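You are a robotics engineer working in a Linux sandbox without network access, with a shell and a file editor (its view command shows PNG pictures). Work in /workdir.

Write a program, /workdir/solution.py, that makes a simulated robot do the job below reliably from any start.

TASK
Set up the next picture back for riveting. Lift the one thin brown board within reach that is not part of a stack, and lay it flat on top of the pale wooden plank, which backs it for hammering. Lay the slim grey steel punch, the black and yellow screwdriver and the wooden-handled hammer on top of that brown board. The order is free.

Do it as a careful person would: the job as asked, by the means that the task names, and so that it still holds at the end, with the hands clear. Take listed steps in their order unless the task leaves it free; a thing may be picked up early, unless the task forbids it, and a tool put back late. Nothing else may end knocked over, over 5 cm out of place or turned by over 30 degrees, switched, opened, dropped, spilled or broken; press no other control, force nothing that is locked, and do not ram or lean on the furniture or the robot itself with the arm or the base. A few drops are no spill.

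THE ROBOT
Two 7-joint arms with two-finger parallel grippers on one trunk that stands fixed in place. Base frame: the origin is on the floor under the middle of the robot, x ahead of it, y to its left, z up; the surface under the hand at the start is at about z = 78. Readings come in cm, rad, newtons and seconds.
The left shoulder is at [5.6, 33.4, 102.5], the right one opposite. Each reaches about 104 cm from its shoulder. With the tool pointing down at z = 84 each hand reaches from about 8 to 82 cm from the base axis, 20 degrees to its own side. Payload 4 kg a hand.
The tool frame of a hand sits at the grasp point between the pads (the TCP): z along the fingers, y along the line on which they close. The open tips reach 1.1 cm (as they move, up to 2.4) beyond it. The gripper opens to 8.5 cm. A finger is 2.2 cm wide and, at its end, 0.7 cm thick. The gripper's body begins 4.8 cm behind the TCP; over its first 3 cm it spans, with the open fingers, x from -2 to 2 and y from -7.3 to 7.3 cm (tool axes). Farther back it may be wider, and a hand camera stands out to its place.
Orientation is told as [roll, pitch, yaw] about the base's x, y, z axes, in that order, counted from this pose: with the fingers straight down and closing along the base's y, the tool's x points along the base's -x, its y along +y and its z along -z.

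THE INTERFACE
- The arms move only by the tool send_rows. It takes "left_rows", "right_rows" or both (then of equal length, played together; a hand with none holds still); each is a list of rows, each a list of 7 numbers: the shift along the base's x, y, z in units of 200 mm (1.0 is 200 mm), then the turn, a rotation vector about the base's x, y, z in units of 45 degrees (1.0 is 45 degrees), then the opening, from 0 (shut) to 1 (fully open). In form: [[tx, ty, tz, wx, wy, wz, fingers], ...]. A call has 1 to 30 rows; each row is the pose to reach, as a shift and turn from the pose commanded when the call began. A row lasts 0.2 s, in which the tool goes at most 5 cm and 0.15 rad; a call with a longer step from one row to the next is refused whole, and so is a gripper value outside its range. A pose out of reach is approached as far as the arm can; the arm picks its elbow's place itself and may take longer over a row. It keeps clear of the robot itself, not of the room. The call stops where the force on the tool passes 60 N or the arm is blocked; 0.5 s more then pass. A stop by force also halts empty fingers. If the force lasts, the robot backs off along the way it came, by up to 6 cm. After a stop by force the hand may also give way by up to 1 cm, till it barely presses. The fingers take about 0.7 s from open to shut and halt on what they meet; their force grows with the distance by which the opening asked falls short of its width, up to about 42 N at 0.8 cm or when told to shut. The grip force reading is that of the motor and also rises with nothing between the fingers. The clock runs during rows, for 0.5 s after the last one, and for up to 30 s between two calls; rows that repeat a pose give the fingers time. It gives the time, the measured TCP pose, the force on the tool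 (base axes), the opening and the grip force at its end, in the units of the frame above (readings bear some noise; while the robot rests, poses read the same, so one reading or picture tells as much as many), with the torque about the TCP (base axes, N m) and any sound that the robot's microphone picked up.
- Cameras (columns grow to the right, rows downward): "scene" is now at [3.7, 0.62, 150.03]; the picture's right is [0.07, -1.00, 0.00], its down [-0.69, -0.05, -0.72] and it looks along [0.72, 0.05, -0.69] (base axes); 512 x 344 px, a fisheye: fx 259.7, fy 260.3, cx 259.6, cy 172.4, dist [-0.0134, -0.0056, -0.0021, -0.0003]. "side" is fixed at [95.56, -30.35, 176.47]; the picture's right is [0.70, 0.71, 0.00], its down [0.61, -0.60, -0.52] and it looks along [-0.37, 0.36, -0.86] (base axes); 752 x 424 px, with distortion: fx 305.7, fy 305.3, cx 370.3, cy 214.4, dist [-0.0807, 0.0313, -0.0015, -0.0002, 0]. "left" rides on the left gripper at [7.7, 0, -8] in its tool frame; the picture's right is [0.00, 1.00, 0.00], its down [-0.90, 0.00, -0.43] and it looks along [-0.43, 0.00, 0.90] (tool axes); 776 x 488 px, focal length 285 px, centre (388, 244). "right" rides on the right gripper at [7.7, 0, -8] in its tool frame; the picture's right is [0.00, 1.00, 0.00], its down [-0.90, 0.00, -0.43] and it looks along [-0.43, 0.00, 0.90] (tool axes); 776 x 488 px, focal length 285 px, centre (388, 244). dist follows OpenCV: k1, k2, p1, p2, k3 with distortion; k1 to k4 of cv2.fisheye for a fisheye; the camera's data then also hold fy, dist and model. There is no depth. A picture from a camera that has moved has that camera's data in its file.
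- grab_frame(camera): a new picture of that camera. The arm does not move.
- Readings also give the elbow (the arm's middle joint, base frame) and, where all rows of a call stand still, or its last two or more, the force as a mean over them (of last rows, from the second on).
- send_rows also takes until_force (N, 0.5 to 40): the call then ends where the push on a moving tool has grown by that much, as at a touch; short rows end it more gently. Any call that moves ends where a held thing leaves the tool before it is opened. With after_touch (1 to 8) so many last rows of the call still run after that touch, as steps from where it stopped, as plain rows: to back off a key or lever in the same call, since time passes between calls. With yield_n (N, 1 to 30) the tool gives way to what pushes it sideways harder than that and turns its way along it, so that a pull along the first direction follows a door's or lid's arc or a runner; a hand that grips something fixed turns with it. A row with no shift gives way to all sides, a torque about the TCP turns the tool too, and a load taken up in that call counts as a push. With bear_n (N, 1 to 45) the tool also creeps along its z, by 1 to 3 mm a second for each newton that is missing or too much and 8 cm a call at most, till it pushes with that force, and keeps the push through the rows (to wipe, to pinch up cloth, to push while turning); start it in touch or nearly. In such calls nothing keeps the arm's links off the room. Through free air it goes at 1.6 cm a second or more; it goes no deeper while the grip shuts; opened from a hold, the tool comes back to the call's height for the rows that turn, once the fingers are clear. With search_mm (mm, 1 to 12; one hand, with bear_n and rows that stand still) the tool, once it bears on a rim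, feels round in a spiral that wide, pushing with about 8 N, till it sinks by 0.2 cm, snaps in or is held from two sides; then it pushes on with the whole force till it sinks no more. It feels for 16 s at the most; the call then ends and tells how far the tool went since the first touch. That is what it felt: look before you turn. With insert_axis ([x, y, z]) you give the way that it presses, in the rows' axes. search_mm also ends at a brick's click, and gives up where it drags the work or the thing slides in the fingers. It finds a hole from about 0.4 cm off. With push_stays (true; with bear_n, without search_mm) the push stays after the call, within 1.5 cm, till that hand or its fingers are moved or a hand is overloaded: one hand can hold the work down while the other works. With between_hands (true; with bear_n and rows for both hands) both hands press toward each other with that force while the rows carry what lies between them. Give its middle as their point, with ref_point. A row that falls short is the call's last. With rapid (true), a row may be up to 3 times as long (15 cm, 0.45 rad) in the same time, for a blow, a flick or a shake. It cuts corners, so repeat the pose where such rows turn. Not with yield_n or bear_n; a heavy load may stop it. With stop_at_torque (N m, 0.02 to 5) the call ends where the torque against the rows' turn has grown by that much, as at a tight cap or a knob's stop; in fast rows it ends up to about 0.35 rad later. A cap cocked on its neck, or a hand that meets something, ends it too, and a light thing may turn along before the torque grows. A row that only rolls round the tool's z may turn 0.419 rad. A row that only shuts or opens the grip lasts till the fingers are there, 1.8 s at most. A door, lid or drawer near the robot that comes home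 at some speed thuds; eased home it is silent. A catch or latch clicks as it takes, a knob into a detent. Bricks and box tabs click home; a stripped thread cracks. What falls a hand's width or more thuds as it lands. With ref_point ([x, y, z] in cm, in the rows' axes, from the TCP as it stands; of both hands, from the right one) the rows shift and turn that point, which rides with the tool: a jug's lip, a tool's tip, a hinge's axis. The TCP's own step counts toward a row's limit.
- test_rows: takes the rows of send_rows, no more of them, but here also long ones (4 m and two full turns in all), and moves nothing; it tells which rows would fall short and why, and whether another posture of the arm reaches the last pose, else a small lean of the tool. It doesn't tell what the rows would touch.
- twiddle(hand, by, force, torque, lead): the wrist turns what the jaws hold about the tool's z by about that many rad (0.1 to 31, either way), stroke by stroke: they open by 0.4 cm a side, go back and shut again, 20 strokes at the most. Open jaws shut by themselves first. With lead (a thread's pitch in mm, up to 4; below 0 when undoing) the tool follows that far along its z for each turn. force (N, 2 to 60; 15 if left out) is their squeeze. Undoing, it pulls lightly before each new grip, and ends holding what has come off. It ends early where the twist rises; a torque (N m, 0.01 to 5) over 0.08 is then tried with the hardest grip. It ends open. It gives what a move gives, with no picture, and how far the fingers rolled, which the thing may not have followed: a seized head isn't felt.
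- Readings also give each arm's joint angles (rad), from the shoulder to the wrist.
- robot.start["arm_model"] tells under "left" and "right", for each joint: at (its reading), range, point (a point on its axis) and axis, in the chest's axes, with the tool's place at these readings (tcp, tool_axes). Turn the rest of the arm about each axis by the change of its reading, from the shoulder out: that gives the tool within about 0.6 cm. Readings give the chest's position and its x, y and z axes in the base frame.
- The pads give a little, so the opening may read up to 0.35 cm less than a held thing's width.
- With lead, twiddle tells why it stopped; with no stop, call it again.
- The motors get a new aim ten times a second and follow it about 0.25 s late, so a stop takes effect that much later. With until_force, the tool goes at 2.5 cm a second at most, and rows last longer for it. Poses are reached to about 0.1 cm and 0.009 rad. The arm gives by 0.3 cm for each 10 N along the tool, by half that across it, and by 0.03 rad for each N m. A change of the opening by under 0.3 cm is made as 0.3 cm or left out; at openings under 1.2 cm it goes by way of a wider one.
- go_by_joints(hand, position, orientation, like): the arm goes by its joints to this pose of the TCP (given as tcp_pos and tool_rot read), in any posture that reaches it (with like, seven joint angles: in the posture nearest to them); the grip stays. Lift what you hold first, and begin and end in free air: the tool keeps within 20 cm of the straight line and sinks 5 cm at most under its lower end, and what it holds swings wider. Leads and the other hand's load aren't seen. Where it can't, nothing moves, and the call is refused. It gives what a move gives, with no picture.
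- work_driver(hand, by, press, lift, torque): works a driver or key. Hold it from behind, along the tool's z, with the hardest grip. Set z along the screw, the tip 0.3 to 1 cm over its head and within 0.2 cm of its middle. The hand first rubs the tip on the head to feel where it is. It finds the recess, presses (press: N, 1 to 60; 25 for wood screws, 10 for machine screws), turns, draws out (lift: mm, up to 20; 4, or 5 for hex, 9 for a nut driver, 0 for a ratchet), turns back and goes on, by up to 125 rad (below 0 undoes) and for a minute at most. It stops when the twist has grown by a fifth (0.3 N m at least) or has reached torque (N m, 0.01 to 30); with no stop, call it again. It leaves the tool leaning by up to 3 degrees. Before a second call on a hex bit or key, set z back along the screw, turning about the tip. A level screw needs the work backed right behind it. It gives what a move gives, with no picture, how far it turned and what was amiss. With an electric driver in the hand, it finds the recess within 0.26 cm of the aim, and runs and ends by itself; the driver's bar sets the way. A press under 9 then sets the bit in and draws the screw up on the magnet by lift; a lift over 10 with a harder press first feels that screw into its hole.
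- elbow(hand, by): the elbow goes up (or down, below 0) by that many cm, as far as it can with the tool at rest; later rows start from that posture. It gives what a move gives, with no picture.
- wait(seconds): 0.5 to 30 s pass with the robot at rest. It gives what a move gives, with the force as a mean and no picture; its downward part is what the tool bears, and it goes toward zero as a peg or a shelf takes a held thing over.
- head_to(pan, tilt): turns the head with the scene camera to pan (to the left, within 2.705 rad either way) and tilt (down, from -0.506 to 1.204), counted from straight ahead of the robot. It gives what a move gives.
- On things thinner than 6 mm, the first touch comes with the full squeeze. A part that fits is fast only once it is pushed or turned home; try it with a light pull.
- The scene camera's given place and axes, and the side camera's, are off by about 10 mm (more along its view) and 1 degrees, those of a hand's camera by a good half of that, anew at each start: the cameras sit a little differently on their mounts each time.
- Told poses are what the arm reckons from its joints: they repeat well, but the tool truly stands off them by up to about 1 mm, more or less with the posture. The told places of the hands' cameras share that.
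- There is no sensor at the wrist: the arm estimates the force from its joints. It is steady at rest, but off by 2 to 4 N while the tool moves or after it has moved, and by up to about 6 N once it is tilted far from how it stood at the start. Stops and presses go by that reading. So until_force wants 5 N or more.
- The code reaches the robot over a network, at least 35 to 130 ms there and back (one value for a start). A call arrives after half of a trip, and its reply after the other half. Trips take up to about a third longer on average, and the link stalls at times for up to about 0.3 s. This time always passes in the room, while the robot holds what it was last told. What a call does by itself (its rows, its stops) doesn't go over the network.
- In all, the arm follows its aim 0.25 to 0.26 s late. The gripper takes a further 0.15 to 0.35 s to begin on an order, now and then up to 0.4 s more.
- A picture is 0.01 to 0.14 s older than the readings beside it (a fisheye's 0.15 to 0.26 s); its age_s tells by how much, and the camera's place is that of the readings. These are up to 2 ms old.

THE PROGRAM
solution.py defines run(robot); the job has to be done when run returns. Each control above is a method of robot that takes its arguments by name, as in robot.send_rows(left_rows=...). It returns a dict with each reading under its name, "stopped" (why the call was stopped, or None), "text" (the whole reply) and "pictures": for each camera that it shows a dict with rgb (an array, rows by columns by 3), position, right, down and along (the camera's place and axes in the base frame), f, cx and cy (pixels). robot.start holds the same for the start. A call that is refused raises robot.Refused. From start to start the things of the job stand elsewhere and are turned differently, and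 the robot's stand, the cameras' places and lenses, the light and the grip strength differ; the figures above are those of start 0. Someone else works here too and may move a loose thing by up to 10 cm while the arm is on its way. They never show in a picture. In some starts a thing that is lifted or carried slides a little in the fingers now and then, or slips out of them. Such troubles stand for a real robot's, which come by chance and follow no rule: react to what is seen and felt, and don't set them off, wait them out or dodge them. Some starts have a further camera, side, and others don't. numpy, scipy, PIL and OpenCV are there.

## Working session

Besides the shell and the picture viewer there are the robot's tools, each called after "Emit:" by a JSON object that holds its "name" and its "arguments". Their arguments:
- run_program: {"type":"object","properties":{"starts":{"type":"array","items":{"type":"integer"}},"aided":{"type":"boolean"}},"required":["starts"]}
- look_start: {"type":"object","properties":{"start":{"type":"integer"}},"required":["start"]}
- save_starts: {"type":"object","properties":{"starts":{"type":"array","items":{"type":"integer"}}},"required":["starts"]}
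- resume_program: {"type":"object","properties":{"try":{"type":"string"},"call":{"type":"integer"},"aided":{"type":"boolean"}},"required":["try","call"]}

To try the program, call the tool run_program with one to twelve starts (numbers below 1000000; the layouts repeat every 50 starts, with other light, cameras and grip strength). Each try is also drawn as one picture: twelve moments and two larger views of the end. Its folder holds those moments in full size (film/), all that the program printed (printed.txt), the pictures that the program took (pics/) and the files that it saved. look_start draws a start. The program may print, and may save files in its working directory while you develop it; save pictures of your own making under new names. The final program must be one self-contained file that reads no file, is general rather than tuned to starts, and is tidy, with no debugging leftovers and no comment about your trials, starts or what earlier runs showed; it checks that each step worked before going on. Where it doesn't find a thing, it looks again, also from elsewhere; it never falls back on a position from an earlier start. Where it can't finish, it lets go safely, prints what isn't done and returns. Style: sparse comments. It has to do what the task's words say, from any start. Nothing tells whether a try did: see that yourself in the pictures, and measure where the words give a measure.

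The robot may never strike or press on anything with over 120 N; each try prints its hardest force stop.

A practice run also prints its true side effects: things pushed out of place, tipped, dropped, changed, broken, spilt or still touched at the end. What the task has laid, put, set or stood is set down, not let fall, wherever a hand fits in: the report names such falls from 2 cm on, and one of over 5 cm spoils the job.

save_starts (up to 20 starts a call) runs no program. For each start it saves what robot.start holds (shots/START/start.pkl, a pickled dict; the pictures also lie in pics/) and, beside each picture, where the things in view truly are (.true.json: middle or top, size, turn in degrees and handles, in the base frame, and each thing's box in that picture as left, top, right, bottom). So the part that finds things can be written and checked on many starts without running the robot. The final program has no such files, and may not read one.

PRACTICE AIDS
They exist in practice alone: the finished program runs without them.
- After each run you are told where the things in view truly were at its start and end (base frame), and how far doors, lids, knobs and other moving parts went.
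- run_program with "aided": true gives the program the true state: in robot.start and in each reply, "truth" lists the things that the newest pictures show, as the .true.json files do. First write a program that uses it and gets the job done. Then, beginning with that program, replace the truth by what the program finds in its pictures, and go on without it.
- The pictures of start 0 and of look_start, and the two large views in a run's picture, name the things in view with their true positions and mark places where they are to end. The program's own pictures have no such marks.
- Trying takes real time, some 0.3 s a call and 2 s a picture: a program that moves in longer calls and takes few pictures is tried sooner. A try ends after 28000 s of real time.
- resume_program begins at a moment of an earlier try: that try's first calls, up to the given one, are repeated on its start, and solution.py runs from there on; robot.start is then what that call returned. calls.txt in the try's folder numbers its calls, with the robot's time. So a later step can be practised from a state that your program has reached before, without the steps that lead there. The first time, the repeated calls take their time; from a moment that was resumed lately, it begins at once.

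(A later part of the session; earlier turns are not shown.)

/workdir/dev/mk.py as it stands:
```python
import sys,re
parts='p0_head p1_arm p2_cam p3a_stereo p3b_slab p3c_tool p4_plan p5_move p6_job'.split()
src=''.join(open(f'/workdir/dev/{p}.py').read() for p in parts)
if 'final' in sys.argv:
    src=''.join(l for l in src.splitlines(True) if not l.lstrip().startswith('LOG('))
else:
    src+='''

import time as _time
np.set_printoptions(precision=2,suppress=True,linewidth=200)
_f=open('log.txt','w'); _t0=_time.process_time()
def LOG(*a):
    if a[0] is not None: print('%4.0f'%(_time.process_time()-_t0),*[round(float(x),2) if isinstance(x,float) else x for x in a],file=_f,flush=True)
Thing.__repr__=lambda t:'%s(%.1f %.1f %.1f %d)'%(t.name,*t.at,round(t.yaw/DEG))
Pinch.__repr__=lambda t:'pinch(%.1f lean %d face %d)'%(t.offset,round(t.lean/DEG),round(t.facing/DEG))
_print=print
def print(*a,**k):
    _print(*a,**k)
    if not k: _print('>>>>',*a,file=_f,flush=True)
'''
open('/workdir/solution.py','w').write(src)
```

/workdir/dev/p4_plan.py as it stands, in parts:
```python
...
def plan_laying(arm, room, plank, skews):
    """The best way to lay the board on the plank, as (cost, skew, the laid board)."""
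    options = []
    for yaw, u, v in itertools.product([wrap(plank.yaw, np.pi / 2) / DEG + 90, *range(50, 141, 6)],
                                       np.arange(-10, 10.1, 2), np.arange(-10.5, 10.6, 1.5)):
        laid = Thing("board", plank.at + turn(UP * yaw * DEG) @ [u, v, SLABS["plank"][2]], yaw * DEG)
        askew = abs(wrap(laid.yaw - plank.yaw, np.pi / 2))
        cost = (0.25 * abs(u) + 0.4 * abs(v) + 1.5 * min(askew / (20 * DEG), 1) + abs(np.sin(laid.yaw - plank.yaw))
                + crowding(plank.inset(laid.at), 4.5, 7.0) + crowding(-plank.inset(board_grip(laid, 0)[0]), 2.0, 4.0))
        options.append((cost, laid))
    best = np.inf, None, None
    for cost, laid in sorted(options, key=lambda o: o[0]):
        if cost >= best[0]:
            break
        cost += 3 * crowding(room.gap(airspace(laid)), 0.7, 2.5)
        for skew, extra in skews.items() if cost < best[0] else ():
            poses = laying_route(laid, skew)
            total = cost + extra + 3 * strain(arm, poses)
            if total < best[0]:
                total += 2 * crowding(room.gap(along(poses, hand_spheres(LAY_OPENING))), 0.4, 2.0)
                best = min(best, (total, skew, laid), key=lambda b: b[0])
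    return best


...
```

Emit:
{"name": "resume_program", "arguments": {"try": "025_start90", "call": 149}}

```text
start 90: the program ran to its end; ended at 247 s after 6 calls; force stops 0; side effects: hammer is still touched; picture: runs/027_start90/film.png
truly, at the start (base frame, cm): work board middle [72.0, 23.0, 87.4], turned -90.0 degrees; scrap plank middle [44.3, 28.4, 78.6], turned 63.0 degrees; nail punch middle [47.9, -19.1, 78.5], turned -75.0 degrees; screwdriver middle [59.2, -6.2, 78.9], turned 161.0 degrees; hammer middle [98.7, 1.0, 79.2], turned -39.0 degrees; hand cleaner tub middle [72.0, 23.0, 82.5], turned -90.0 degrees; ink pad middle [64.0, 59.0, 78.8], turned -90.0 degrees; picture hanger middle [71.3, 0.7, 78.1], turned -150.0 degrees; tile shard middle [79.1, 50.3, 77.5], turned -90.0 degrees
truly, at the end (base frame, cm): work board middle [44.3, 28.5, 79.3], turned -88.0 degrees; scrap plank middle [44.3, 28.4, 78.6], turned 63.0 degrees; nail punch middle [47.9, -19.1, 78.5], turned -75.0 degrees; screwdriver middle [50.0, 26.6, 80.3], turned -89.0 degrees; hammer middle [100.5, 3.1, 79.2], turned -9.0 degrees; tile shard middle [91.2, 21.8, 77.5], turned -90.0 degrees; hand cleaner tub middle [72.0, 23.0, 82.5], turned -90.0 degrees; lid middle [72.0, 23.0, 86.8], turned -90.0 degrees; mortar crumb middle [112.9, 32.3, 77.5], turned -90.0 degrees; riveted board middle [129.9, -0.7, 86.6], turned -72.0 degrees; blank board middle [130.3, -0.7, 86.2], turned -72.0 degrees; tile shard middle [108.5, 37.0, 77.5], turned -90.0 degrees; mortar crumb middle [113.5, 34.6, 77.5], turned -90.0 degrees; blank board middle [132.1, -2.1, 84.5], turned -91.0 degrees; blank board middle [131.1, -7.2, 79.3], turned -68.0 degrees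; blank board middle [131.3, -7.1, 79.0], turned -68.0 degrees
[94.94  2.66 80.37] [95.45  2.62 84.78]
down [94.97  2.62 80.59] 6.99 [-1.1 -0.9  2.2] [0.25 0.07 0.2 ] None
shut [95.3   3.17 81.56] 2.32 [ 0.9  4.1 16. ] [ 0.1   0.44 -0.35] None
shut [95.44  3.29 82.13] 1.27 [-0.6 -0.6  7.1] [0.35 0.25 0.19] stopped in row 3 (right hand): the arm was blocked; the commanded pose is now the measured one
```

```bash
cd /workdir/dev; cp p4_plan.py /tmp/p4.keep; sed -i 's/\*range(50, 141, 6)/*range(-10, 171, 6)/' p4_plan.py; python world.py -l 42 3 47 8; python world.py -v 42 2>&1 | grep -i laying; cp /tmp/p4.keep p4_plan.py; awk '{print $3}' b2.txt | sort | uniq -c
```

```text
42 ok off10 yaw104 aside0 short0 s:l62 k-24 h:l35 k0 p:l45 k0 worst 0.5 ('rload', 'board', 'put hammer', [49.0, 35.0, 82.0]) 21s 
3 ok off4 yaw86 aside0 short0 s:l45 k-12 h:l12 k0 p:l-24 k0 worst 0.3 ('rload', 'plank', 'lay', [50.0, 7.0, 87.0]) 14s 
47 ok off4 yaw85 aside0 short0 s:l12 k0 h:l35 k-12 p:l-24 k0 worst 0.3 ('rload', 'plank', 'lay', [49.0, 1.0, 87.0]) 15s 
8 ok off3 yaw121 aside0 short0 s:l35 k0 h:l0 k0 p:l0 k0 worst 0.5 ('rload', 'board', 'put hammer', [42.0, 12.0, 82.0]) 19s 
laying -20.0 board(52.1 38.6 79.2 104) [-10.19  -2.54   1.2 ]
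    115 off0
     16 off2
      3 off3
      4 off4
      2 off5
```

```bash
cd /workdir/dev; python mk.py final; python lint.py; cat p2_cam.py p3a_stereo.py
```

```text
1557 lines; long: []
unused attrs set()
blank-line faults []


# ---------------------------------------------------------------- cameras

class Grid:
    """A top-down raster of the bench: rows run along x, columns along y."""

    def __init__(self, x0, x1, y0, y1, cell):
        self.x0, self.y0, self.cell = x0, y0, cell
        self.shape = int((x1 - x0) / cell), int((y1 - y0) / cell)

    @classmethod
    def around(cls, p, radius, cell):
        return cls(p[0] - radius, p[0] + radius, p[1] - radius, p[1] + radius, cell)

    def place(self, row, col, z):
        row, col = np.broadcast_arrays(row, col)
        return np.stack([self.x0 + row * self.cell, self.y0 + col * self.cell, np.full(row.shape, z)], -1)

    def points(self, z):
        return self.place(*np.indices(self.shape), z)

    def index(self, p):
        p = np.asarray(p)
        return (np.clip(np.rint((p[..., 0] - self.x0) / self.cell).astype(int), 0, self.shape[0] - 1),
                np.clip(np.rint((p[..., 1] - self.y0) / self.cell).astype(int), 0, self.shape[1] - 1))


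class View:
    """A picture with its camera's pose. `mount` corrects the told pose: a shift and a turn in camera axes."""

    def __init__(self, picture, mount=np.zeros(6), arm=None):
        self.rgb = np.ascontiguousarray(picture["rgb"])
        self.told = (np.array(picture["position"], float),
                     np.column_stack([picture[k] for k in ("right", "down", "along")]))
        self.focal = np.array([picture["f"], picture.get("fy", picture["f"])])
        self.centre = np.array([picture["cx"], picture["cy"]]) - 0.5
        self.fisheye = np.array(picture["dist"]) if picture.get("model") == "fisheye" else None
        self.hand = None if arm is None else (*arm.at, arm.gap)
        self.set_mount(mount)
        self.mask_hand()

    def set_mount(self, mount):
        self.eye = self.told[0] + self.told[1] @ mount[:3]
        self.axes = self.told[1] @ turn(mount[3:])

    def mask_hand(self):
        self.clear = np.zeros(self.rgb.shape[:2], np.uint8)
        self.clear[3:-3, 3:-3] = 1
        if self.hand is not None:
            p, rot, gap = self.hand
            balls = hand_spheres(round(gap, 1))
            palm = np.array([(0, y, -6.5, 1.7) for y in (-2.5, 2.5)])
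            parts = [palm]
            for side in (-1, 1):
                own = balls[(balls[:, 1] * side > 0) & (balls[:, 3] < 1)]
                parts += [own[own[:, 3] < 0.5], own[own[:, 3] > 0.5], own[np.abs(own[:, 2] + 2) < 1.5]]
            box = np.array(list(itertools.product((-1, 1), repeat=3)))
            for part in parts:
                corners = (part[:, None, :3] + box * (part[:, None, 3:] + 0.3)).reshape(-1, 3)
                pixels = np.clip(self.project(p + corners @ rot.T), -2000, 2000)
                cv2.fillConvexPoly(self.clear, cv2.convexHull(pixels.astype(np.int32)), 0)

    def hide_columns(self, tops):
        """Mask what stands between the camera and the bench."""
        tops = tops[(tops - self.eye) @ self.axes[:, 2] > 4]
        widths = 1.5 * self.focal[0] / ((tops - self.eye) @ self.axes[:, 2])
        feet = tops * [1, 1, 0] + UP * (BENCH + 2)
        ends = [np.clip(self.project(p), -3000, 3000).astype(int).tolist() for p in (tops, feet)]
        for top, foot, width in zip(*ends, widths):
            cv2.line(self.clear, top, foot, 0, int(width) + 1)

    def hide_slab(self, slab):
        points = slab.at + outline(slab.name)[0] @ slab.axes.T
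        pixels = self.project(points[(points - self.eye) @ self.axes[:, 2] > 3])
        if len(pixels):
            cv2.fillConvexPoly(self.clear, cv2.convexHull(np.clip(pixels, -3000, 3000).astype(np.int32)), 0)

    def project(self, points):
        c = (points - self.eye) @ self.axes
        if self.fisheye is None:
            return c[..., :2] / np.maximum(c[..., 2:], 1e-3) * self.focal + self.centre
        radius = np.maximum(np.linalg.norm(c[..., :2], axis=-1, keepdims=True), 1e-9)
        angle = np.arctan2(radius, c[..., 2:])
        return c[..., :2] / radius * angle * np.polyval([*self.fisheye[::-1], 1], angle ** 2) * self.focal + self.centre

    def rays(self, pixels):
        xy = (np.asarray(pixels, float) - self.centre) / self.focal
        if self.fisheye is not None:
            radius = np.maximum(np.linalg.norm(xy, axis=-1, keepdims=True), 1e-9)
            angle = radius
            for _ in range(5):
                angle = radius / np.polyval([*self.fisheye[::-1], 1], angle ** 2)
            xy = xy / radius * np.tan(angle)
        return np.concatenate([xy, np.ones_like(xy[..., :1])], -1) @ self.axes.T

    def onto(self, pixels, z):
        rays = self.rays(pixels)
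        return self.eye + rays * ((z - self.eye[2]) / rays[..., 2])[..., None]

    def sample(self, points, image=None):
        """The picture at a 2-D array of points, and whether each is in sight."""
        pixels = np.clip(self.project(points), -9, 2000).astype(np.float32)
        values = cv2.remap(self.rgb if image is None else image, pixels, None, cv2.INTER_LINEAR,
                           borderMode=cv2.BORDER_REPLICATE)
        return values, cv2.remap(self.clear, pixels, None, cv2.INTER_NEAREST) > 0

    def sharpness(self, points):
        """Pixels per cm of a level surface, in its most foreshortened direction."""
        away = points - self.eye
        distance = np.linalg.norm(away, axis=-1)
        return self.focal[0] * np.abs(away[..., 2]) / distance / np.maximum(away @ self.axes[:, 2], 0.3 * distance)


def log_grey(rgb):
    return np.log(cv2.cvtColor(rgb, cv2.COLOR_RGB2GRAY).astype(np.float32) + 8)


def match_bench(a, b, z, grid, reach):
    """Pixel pairs of bench details that two views both show."""
    (ia, oka), (ib, okb) = (v.sample(grid.points(z)) for v in (a, b))
    ga, gb = (cv2.GaussianBlur(log_grey(i), (0, 0), 0.8) for i in (ia, ib))
    half, span = 11, int(reach / grid.cell)
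    usable = oka & okb & (np.minimum(a.sharpness(grid.points(z)), b.sharpness(grid.points(z))) > 2.8)
    usable = cv2.erode(usable.astype(np.uint8), np.ones((2 * half + 5,) * 2), borderValue=0)
    rim = half + span + 1
    usable[:rim] = usable[-rim:] = usable[:, :rim] = usable[:, -rim:] = 0
    corners = cv2.goodFeaturesToTrack(ga, 120, 0.01, 14, mask=usable, blockSize=9)
    pairs = []
    for col, row in ([] if corners is None else corners[:, 0].astype(int)):
        patch = ga[row - half:row + half + 1, col - half:col + half + 1]
        fit = cv2.matchTemplate(gb[row - rim:row + rim + 1, col - rim:col + rim + 1], patch, cv2.TM_CCOEFF_NORMED)
        i, j = np.unravel_index(fit.argmax(), fit.shape)
        if fit[i, j] < 0.8 or not (0 < i < len(fit) - 1 and 0 < j < len(fit) - 1):
            continue
        top = fit[i - 1:i + 2, j - 1:j + 2]
        slope = np.array([top[2, 1] - top[0, 1], top[1, 2] - top[1, 0]]) / 2
        mixed = (top[2, 2] + top[0, 0] - top[0, 2] - top[2, 0]) / 4
        bend = np.array([[top[2, 1] + top[0, 1] - 2 * top[1, 1], mixed],
                         [mixed, top[1, 2] + top[1, 0] - 2 * top[1, 1]]])
        if np.linalg.eigvalsh(bend).max() < -0.012:
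            shift = np.array([i, j]) - span - 1 - np.clip(np.linalg.solve(bend, slope), -1, 1)
            pairs.append([a.project(grid.place(row, col, z)), b.project(grid.place(row + shift[0], col + shift[1], z))])
    return np.array(pairs).reshape(-1, 2, 2)


def calibrate(views):
    """The hand camera's mounting error that makes the views agree on the bench."""
    grid, mount = Grid(22, 112, -56, 64, 0.15), np.zeros(6)
    spread = np.array([0.6, 0.6, 0.6, 0.012, 0.012, 0.012])
    for reach, tolerances in ((3.6, (1.0, 0.4, 0.15)), (0.6, (0.1, 0.05))):
        matches = [(a, b, match_bench(a, b, BENCH, grid, reach)) for a, b in itertools.combinations(views, 2)]

        def misfit(mount, tolerance):
            for view in views:
                view.set_mount(mount)
            gaps = np.concatenate([np.linalg.norm(a.onto(m[:, 0], BENCH) - b.onto(m[:, 1], BENCH), axis=1)
                                   for a, b, m in matches])
            return np.r_[np.sqrt(np.log1p((gaps / tolerance) ** 2)), mount / spread]

        for tolerance in tolerances:
            mount = least_squares(misfit, mount, x_scale=spread, args=(tolerance,), max_nfev=40).x
        misfit(mount, 1.0)
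    return mount


def stereo(a, b, cell=0.15, radius=42.0):
    """From two views a short level step apart: raised points, the bench behind each, and marks that lie flat."""
    step = b.eye - a.eye
    middle = a.onto(a.centre - [0, 60], BENCH) + step / 2
    ticks = np.arange(-radius, radius, cell)
    bench = np.stack(np.meshgrid(ticks, ticks), -1) @ turn(UP * bearing(step))[:, :2].T + np.r_[middle[:2], BENCH]
    (ia, oka), (ib, okb) = a.sample(bench), b.sample(bench)
    ga, gb = (cv2.GaussianBlur(log_grey(i), (0, 0), 0.7) for i in (ia, ib))
    gb += np.median((ga - gb)[oka & okb])
    matcher = cv2.StereoSGBM_create(-6, 48, 5, 200, 2400, 1, 31, 12, 60, 1, cv2.StereoSGBM_MODE_HH4)
    shift = matcher.compute(*(np.uint8(np.clip((g - 2.2) * 75, 0, 255)) for g in (ga, gb))).astype(np.float32) / 16
    row, col = np.indices(ga.shape, np.float32)
    visible = oka & okb & (cv2.remap(okb.astype(np.uint8), col - shift, row, cv2.INTER_NEAREST) > 0)
    visible = ndimage.binary_erosion(visible, iterations=4) & (a.sharpness(bench) > 3.2)
    contrast = lambda grey, dx=1, dy=0: cv2.blur(cv2.Sobel(grey, -1, dx, dy) ** 2, (7, 7))
    as_flat, as_raised = contrast(ga - gb), contrast(ga - cv2.remap(gb, col - shift, row, cv2.INTER_LINEAR))
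    # An edge tells its height only where it crosses the step.
    crossing = contrast(ga) / (contrast(ga, 0, 1) + 0.01)
    raised = visible & (crossing > 0.12) & (shift > 0) & (as_flat > 4 * as_raised + 0.02)
    flat = visible & (crossing > 0.7) & (contrast(ga) > 8 * as_flat + 0.05)
    share = shift[raised] * cell / (shift[raised] * cell + np.linalg.norm(step))
    return bench[raised] + (a.eye - bench[raised]) * share[:, None], bench[raised], bench[flat]


class Mapper:
    """Finds what stands up from the bench; a mark that any pair of views saw lying flat is never taken for that."""
    grid = Grid(0, 130, -90, 110, 0.25)

    def __init__(self):
        self.flat = np.zeros(self.grid.shape, bool)

    def tops(self, pairs):
        found = [stereo(*pair) for pair in pairs]
        for _, _, marks in found:
            self.flat[self.grid.index(marks)] = True
        return np.vstack([summits(points[~self.flat[self.grid.index(behind)] | (points[:, 2] > BENCH + 3)])
                          for points, behind, _ in found])


def summits(points):
    """The top (x, y, z) of each square cm that enough raised points fall in."""
    points = points[(points[:, 2] > BENCH + 0.6) & (points[:, 2] < BENCH + 22)]
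    cells, owner, counts = np.unique(np.rint(points[:, :2]), axis=0, return_inverse=True, return_counts=True)
    by_cell = points[np.lexsort((-points[:, 2], owner.ravel())), 2]
    full = counts >= 16
    tops = np.column_stack([cells[full], by_cell[(np.cumsum(counts) - counts)[full] + 10]])
    company = cKDTree(tops).query_ball_point(tops, 2.3, return_length=True)
    return tops[company >= 4]
```

```bash
cd /workdir/dev; cat p3b_slab.py; sed -n '64,400p' p3c_tool.py
```

```text
# ---------------------------------------------------------------- finding the board and the plank

def warmth(rgb):
    red, blue = rgb[..., 0].astype(np.float32), rgb[..., 2].astype(np.float32)
    return (red - blue) / (red + blue + 30)


def guess_slabs(name, views, heights):
    """Rough places of evenly warm-coloured rectangles of this slab's size, best first."""
    grid, thickness = Grid(10, 110, -50, 80, 1.0), SLABS[name][2]
    neutral = np.percentile(np.concatenate([warmth(v.rgb)[v.clear > 0][::50] for v in views]), 30)
    masks = []
    for view in views:
        grey = log_grey(view.rgb)
        rough = cv2.blur(np.abs(cv2.GaussianBlur(grey, (0, 0), 1.3) - cv2.GaussianBlur(grey, (0, 0), 3)), (7, 7))
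        plain = rough < (0.009 if name == "board" else 0.03)
        masks.append(np.float32((warmth(cv2.blur(view.rgb, (5, 5))) > neutral + 0.1) & plain) * 2 - 1)
    offsets, guesses = Grid(-30, 31, -30, 31, 1.0).points(0.0), []
    for z in heights:
        points = grid.points(z + thickness)
        votes = [(value, ok * view.sharpness(points) ** 3) for view, mask in zip(views, masks)
                 for value, ok in [view.sample(points, mask)]]
        vote = np.float32(sum(v * w for v, w in votes) / (sum(w for _, w in votes) + 10))
        for yaw in np.arange(0, 180, 5) * DEG:
            inset = Thing(name, np.zeros(3), yaw).inset(offsets)
            inside, ring = inset > 0, (inset < 0) & (inset > -3)
            score = cv2.filter2D(vote, -1, np.float32(inside / inside.sum() - ring / ring.sum()),
                                 borderType=cv2.BORDER_CONSTANT)
            row, col = np.unravel_index(score.argmax(), score.shape)
            guesses.append((score[row, col], Thing(name, grid.place(row, col, z), yaw)))
    return sorted(guesses, key=lambda g: -g[0])


def outline(name):
    """Points along a slab's top edge in its own frame, and their outward normals."""
    length, width, thickness = SLABS[name]
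    points, normals = [], []
    for normal, reach, span in ((0, length, width), (np.pi, length, width), (np.pi / 2, width, length),
                                (-np.pi / 2, width, length)):
        for s in np.arange(1.5 - span / 2, span / 2 - 1, 1.2):
            points.append(heading(normal) * reach / 2 + heading(normal + np.pi / 2) * s + UP * thickness)
            normals.append(heading(normal))
    return np.array(points), np.array(normals)


def edge_marks(view, name, at, axes, reach):
    """Where a picture shows a slab's edges near the supposed ones: (index, point, pixel, image normal)."""
    points, normals = outline(name)
    world, outward = at + points @ axes.T, normals @ axes.T
    pixels = view.project(world)
    run = view.project(world + np.cross(axes[:, 2], outward) * 0.2) - pixels
    across = run[:, ::-1] * [1, -1] / np.maximum(np.linalg.norm(run, axis=1, keepdims=True), 1e-9)
    scale = np.sum((view.project(world + outward * 0.2) - pixels) * across, axis=1) / 0.2
    across *= np.sign(scale)[:, None]
    steps = np.linspace(-1, 1, 61) * np.clip(np.abs(scale) * reach + 2, 3, 30)[:, None]
    probe = np.clip(pixels[:, None] + across[:, None] * steps[..., None], -9, 2000).astype(np.float32)
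    red = cv2.GaussianBlur(np.float32(view.rgb @ [1.0, 0.0, -0.8]), (0, 0), 1.2)
    inner, outer = (cv2.remap(red, probe + np.float32(across[:, None] * k), None, cv2.INTER_LINEAR) for k in (-1, 1))
    fall = ndimage.gaussian_filter1d(inner - outer, 1.5, axis=1)
    best = fall.argmax(axis=1)
    index = np.arange(len(points))
    found = (cv2.remap(view.clear, probe, None, cv2.INTER_NEAREST).all(axis=1) & (fall[index, best] > 5)
             & (best > 1) & (best < 59) & (np.abs(scale) > 0.8))
    return index[found], points[found], probe[index, best][found], across[found]


def edge_errors(view, marks, at, axes):
    _, points, pixels, across = marks
    return np.sum((view.project(at + points @ axes.T) - pixels) * across, axis=1)


def softened(errors):
    return np.sign(errors) * np.sqrt(np.log1p(errors ** 2))


def fit_slab(slab, views, free_height=False, reaches=(2.5, 1.2, 0.5)):
    """Fit a slab to its edges. Returns it, the share of its outline that was confirmed, and its tilt."""
    spread = np.array([3, 3, 2, 0.05, 0.05, 0.1]) * (1 if free_height else np.array([1, 1, 1e-3, 1e-3, 1e-3, 1]))
    pose = lambda x: (slab.at + x[:3], turn([x[3], x[4], 0]) @ turn(UP * (slab.yaw + x[5])))
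    x = np.zeros(6)
    for reach in reaches:
        marks = [edge_marks(view, slab.name, *pose(x), reach) for view in views]
        errors = lambda x: np.concatenate([edge_errors(v, m, *pose(x)) for v, m in zip(views, marks)])
        x = least_squares(lambda x: np.r_[softened(errors(x) / (1.5 * reach)), x / spread], x, x_scale=spread,
                          max_nfev=25).x
    confirmed = np.unique(np.concatenate([m[0] for m in marks])[np.abs(errors(x)) < 1.3])
    support = len(confirmed) / len(outline(slab.name)[0])
    return Thing(slab.name, slab.at + x[:3], slab.yaw + x[5]), support, np.hypot(*x[3:5])


def find_slab(name, views, heights, least=1.75):
    """The slab whose colour and edges the views bear out best, with its yaw toward the robot's left, or None."""
    guesses, fits = guess_slabs(name, views, heights), []
    while guesses and len(fits) < 3:
        score, guess = guesses[0]
        slab, support, _ = fit_slab(guess, views, free_height=len(heights) > 1)
        LOG("slab", name, score, slab, support)
        fits.append((score + support if support > 0.5 else 0, slab))
        guesses = [g for g in guesses if g[1].apart(guess) > 8]
    worth, slab = max(fits, key=lambda fit: fit[0])
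    return replace(slab, yaw=slab.yaw % np.pi) if worth > least else None


def align(view, slabs):
    """The mounting error of a view's camera that brings the known slabs onto their edges."""
    mount, spread = np.zeros(6), np.array([1, 1, 1.5, 0.02, 0.02, 0.02])
    for reach in (3.5, 1.5, 0.6):
        marks = [edge_marks(view, slab.name, slab.at, slab.axes, reach) for slab in slabs]

        def misfit(mount):
            view.set_mount(mount)
            errors = np.concatenate([edge_errors(view, m, slab.at, slab.axes) for slab, m in zip(slabs, marks)])
            return np.r_[softened(errors / reach), mount / spread]

        mount = least_squares(misfit, mount, x_scale=spread, max_nfev=25).x
        view.set_mount(mount)
    return mount
def features(view, grid, z):
    """Maps of how each spot stands out from its surroundings, and of its yellowness, shade and visibility."""
    rgb, seen = view.sample(grid.points(z))
    ground = cv2.medianBlur(rgb, int(4.5 / grid.cell) * 2 + 1)
    warm, dark = (warmth(rgb) - warmth(ground)) / 0.22, (log_grey(ground) - log_grey(rgb)) / 0.6
    yellow = np.maximum(warmth(rgb) - 0.22, 0) / 0.15
    return [np.tanh(warm) / 2, np.tanh(dark), np.tanh(np.hypot(warm, dark)) / 1.5, np.tanh(yellow), log_grey(rgb),
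            np.float32(seen)]


def lines(grey, cell, long):
    """Maps of the bright lines, dark lines and edges that run down a picture, and of the edges across it."""
    smooth, width = cv2.blur(grey, (1, int(0.6 / long) * 2 + 1)), np.ones((1, int(0.49 / cell) * 2 + 1))
    thin = [cv2.morphologyEx(smooth, kind, width) / 0.45 for kind in (cv2.MORPH_TOPHAT, cv2.MORPH_BLACKHAT)]
    edges = [np.abs(cv2.Sobel(smooth, -1, 1, 0, ksize=1)) / (4 * cell), np.abs(cv2.Sobel(grey, -1, 0, 1)) / (6 * long)]
    return [np.minimum(m, 0.6) for m in thin + edges]


def box_means(marks, grid, around, radius, yaw):
    """For a raster of places of a tool at this yaw: a function that averages a feature over a box, and the places."""
    cell, long = grid.cell, 2.5 * grid.cell
    nu, nv, mu, mv = (int(n) for n in (radius / long, radius / cell, 16.5 / long, 7.0 / cell))
    steps = turn(UP * yaw)[:2, :2] * [long, cell]
    origin = around[:2] - steps @ [nu + mu, nv + mv]
    warp = np.column_stack([steps, origin - [grid.x0, grid.y0]])[::-1][:, [1, 0, 2]] / cell
    *shades, grey, seen = (cv2.warpAffine(m, warp, (2 * (nv + mv) + 1, 2 * (nu + mu) + 1),
                                          flags=cv2.WARP_INVERSE_MAP | cv2.INTER_LINEAR) for m in marks)
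    sums = [cv2.integral(layer * seen, sdepth=cv2.CV_32F) for layer in (*shades, *lines(grey, cell, long), 1)]

    def mean(feature, box, side):
        u0, u1 = (int(round(mu + 0.5 + u / long)) for u in box[:2])
        v0, v1 = sorted(int(round(mv + 0.5 + side * v / cell)) for v in box[2:])
        rows = [s[u1:u1 + 2 * nu + 1] - s[u0:u0 + 2 * nu + 1] for s in (sums[feature], sums[SEEN])]
        total, seen = (r[:, v1:v1 + 2 * nv + 1] - r[:, v0:v0 + 2 * nv + 1] for r in rows)
        return total / np.where(seen > 0.5 * (u1 - u0) * (v1 - v0), seen, np.float32(np.nan))

    return mean, around[:2] + np.moveaxis(np.mgrid[-nu:nu + 1, -nv:nv + 1], 0, -1) @ steps.T


def match_tool(name, view, around, radius, yaws, cell):
    """The best places for a tool within `radius` of a point, for each yaw, as (score, thing)."""
    grid = Grid.around(around, radius + 16.0, cell)
    marks = features(view, grid, around[2] + TOOLS[name].axis_height * 1.2)
    matches = []
    for yaw in yaws:
        mean, places = box_means(marks, grid, around, radius, yaw)
        leads = np.array([mean(feature, inside, side) - mean(feature, outside, side)
                          for feature, inside, outside in CUES[name] for side in (-1, 1)])
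        votes = np.nan_to_num(leads / (0.1 + np.abs(leads)), nan=0.2)
        score = np.minimum(votes, 2 * votes).mean(axis=0)
        for _ in range(3 if radius > 10 else 1):
            i, j = np.unravel_index(score.argmax(), score.shape)
            matches.append((score[i, j], Thing(name, np.r_[places[i, j], around[2]], yaw)))
            score[max(0, i - 12):i + 12, max(0, j - 4):j + 5] = -1
    return sorted(matches, key=lambda m: -m[0])


def sight_of(thing, view):
    """How sharply a view shows a thing, counting hidden parts as nothing."""
    points = thing.balls()[None, :, :3]
    return np.mean(view.sample(points)[1]) ** 4 * view.sharpness(thing.at)


def refine_tool(thing, views, radius=0.8):
    """The score and place of a tool near a guess, from the views that show it best."""
    views = sorted(views, key=lambda view: -sight_of(thing, view))[:3]
    yaws = thing.yaw + np.arange(-6, 6.1, 1.5) * DEG
    fits = [match_tool(thing.name, view, thing.at, radius, yaws, 0.08 if thing.name == "punch" else 0.12)[0]
            for view in views if sight_of(thing, view) >= 0.6 * sight_of(thing, views[0])]
    fits.sort(key=lambda m: -m[0])
    return np.mean([score for score, _ in fits[:2]]), fits[0][1]


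def disagreement(thing, a, b, heights):
    """How unlike two views show a thing's place, if what is there stands at each of these heights."""
    balls = thing.balls()[TOOLS[thing.name].balls[:, 3] > 0.3]
    strip = balls[:, None, :3] + np.linspace(-1.3, 1.3, 21)[:, None] * thing.axes[:, 1] * balls[:, None, 3:]
    strip = cv2.resize(strip, None, fx=1, fy=5)
    ribbed = lambda view, points: cv2.Sobel(log_grey(view.sample(points)[0]), -1, 1, 0)
    own, pixels = ribbed(a, strip), a.project(strip)
    return np.array([np.abs(own - ribbed(b, a.onto(pixels, thing.at[2] + h))).mean() for h in heights])


def relief(thing, pairs):
    """A bonus if something stands up there about as high as the tool would, else a penalty."""
    across = np.abs([np.sin(bearing(b.eye - a.eye) - thing.yaw) for a, b in pairs])
    worth = np.array([min(sight_of(thing, view) for view in pair) for pair in pairs]) * (0.3 + across)
    used = np.flatnonzero(worth >= 0.5 * worth.max())
    heights, expected = np.arange(-1.0, 2.6, 0.1), TOOLS[thing.name].axis_height
    height = heights[np.argmin(sum(disagreement(thing, *pairs[i], heights) for i in used))]
    miss = max(0.7 * expected - height, height - 2 * expected - 0.3)
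    trust = np.clip(across[used].max() / 0.2 - 1, 0, 1)
    return (0.08 - 0.3 * np.clip(miss / 0.3, 0, 1)) * trust


def find_tools(name, pairs, z, possible, around=None):
    """Likely places of a tool, as (score, thing), in the middles of the pairs of views or around a point."""
    yaws, cell = np.arange(0, 360, 6) * DEG, 0.15 if name == "punch" else 0.2
    views = list(pairs[0]) if len(pairs) == 1 else [pair[i % 2] for i, pair in enumerate(pairs)]
    spacing, slack = (2.5, 0.8) if around is None else (1.0, 0.45)
    matches = []
    for view in views:
        middle, radius = (view.onto(view.centre - [0, 50], z), 27) if around is None else (np.r_[around[:2], z], 14)
        matches += match_tool(name, view, middle, radius, yaws, cell)
    distinct = []
    for _, thing in sorted(matches, key=lambda m: -m[0]):
        if all(thing.apart(other) > spacing for other in distinct) and possible(thing):
            distinct.append(thing)
            if len(distinct) == 14:
                break
    refined = [refine_tool(thing, views, slack) for thing in distinct]
    return [(score + relief(thing, pairs), thing) for score, thing in refined if possible(thing)]
```

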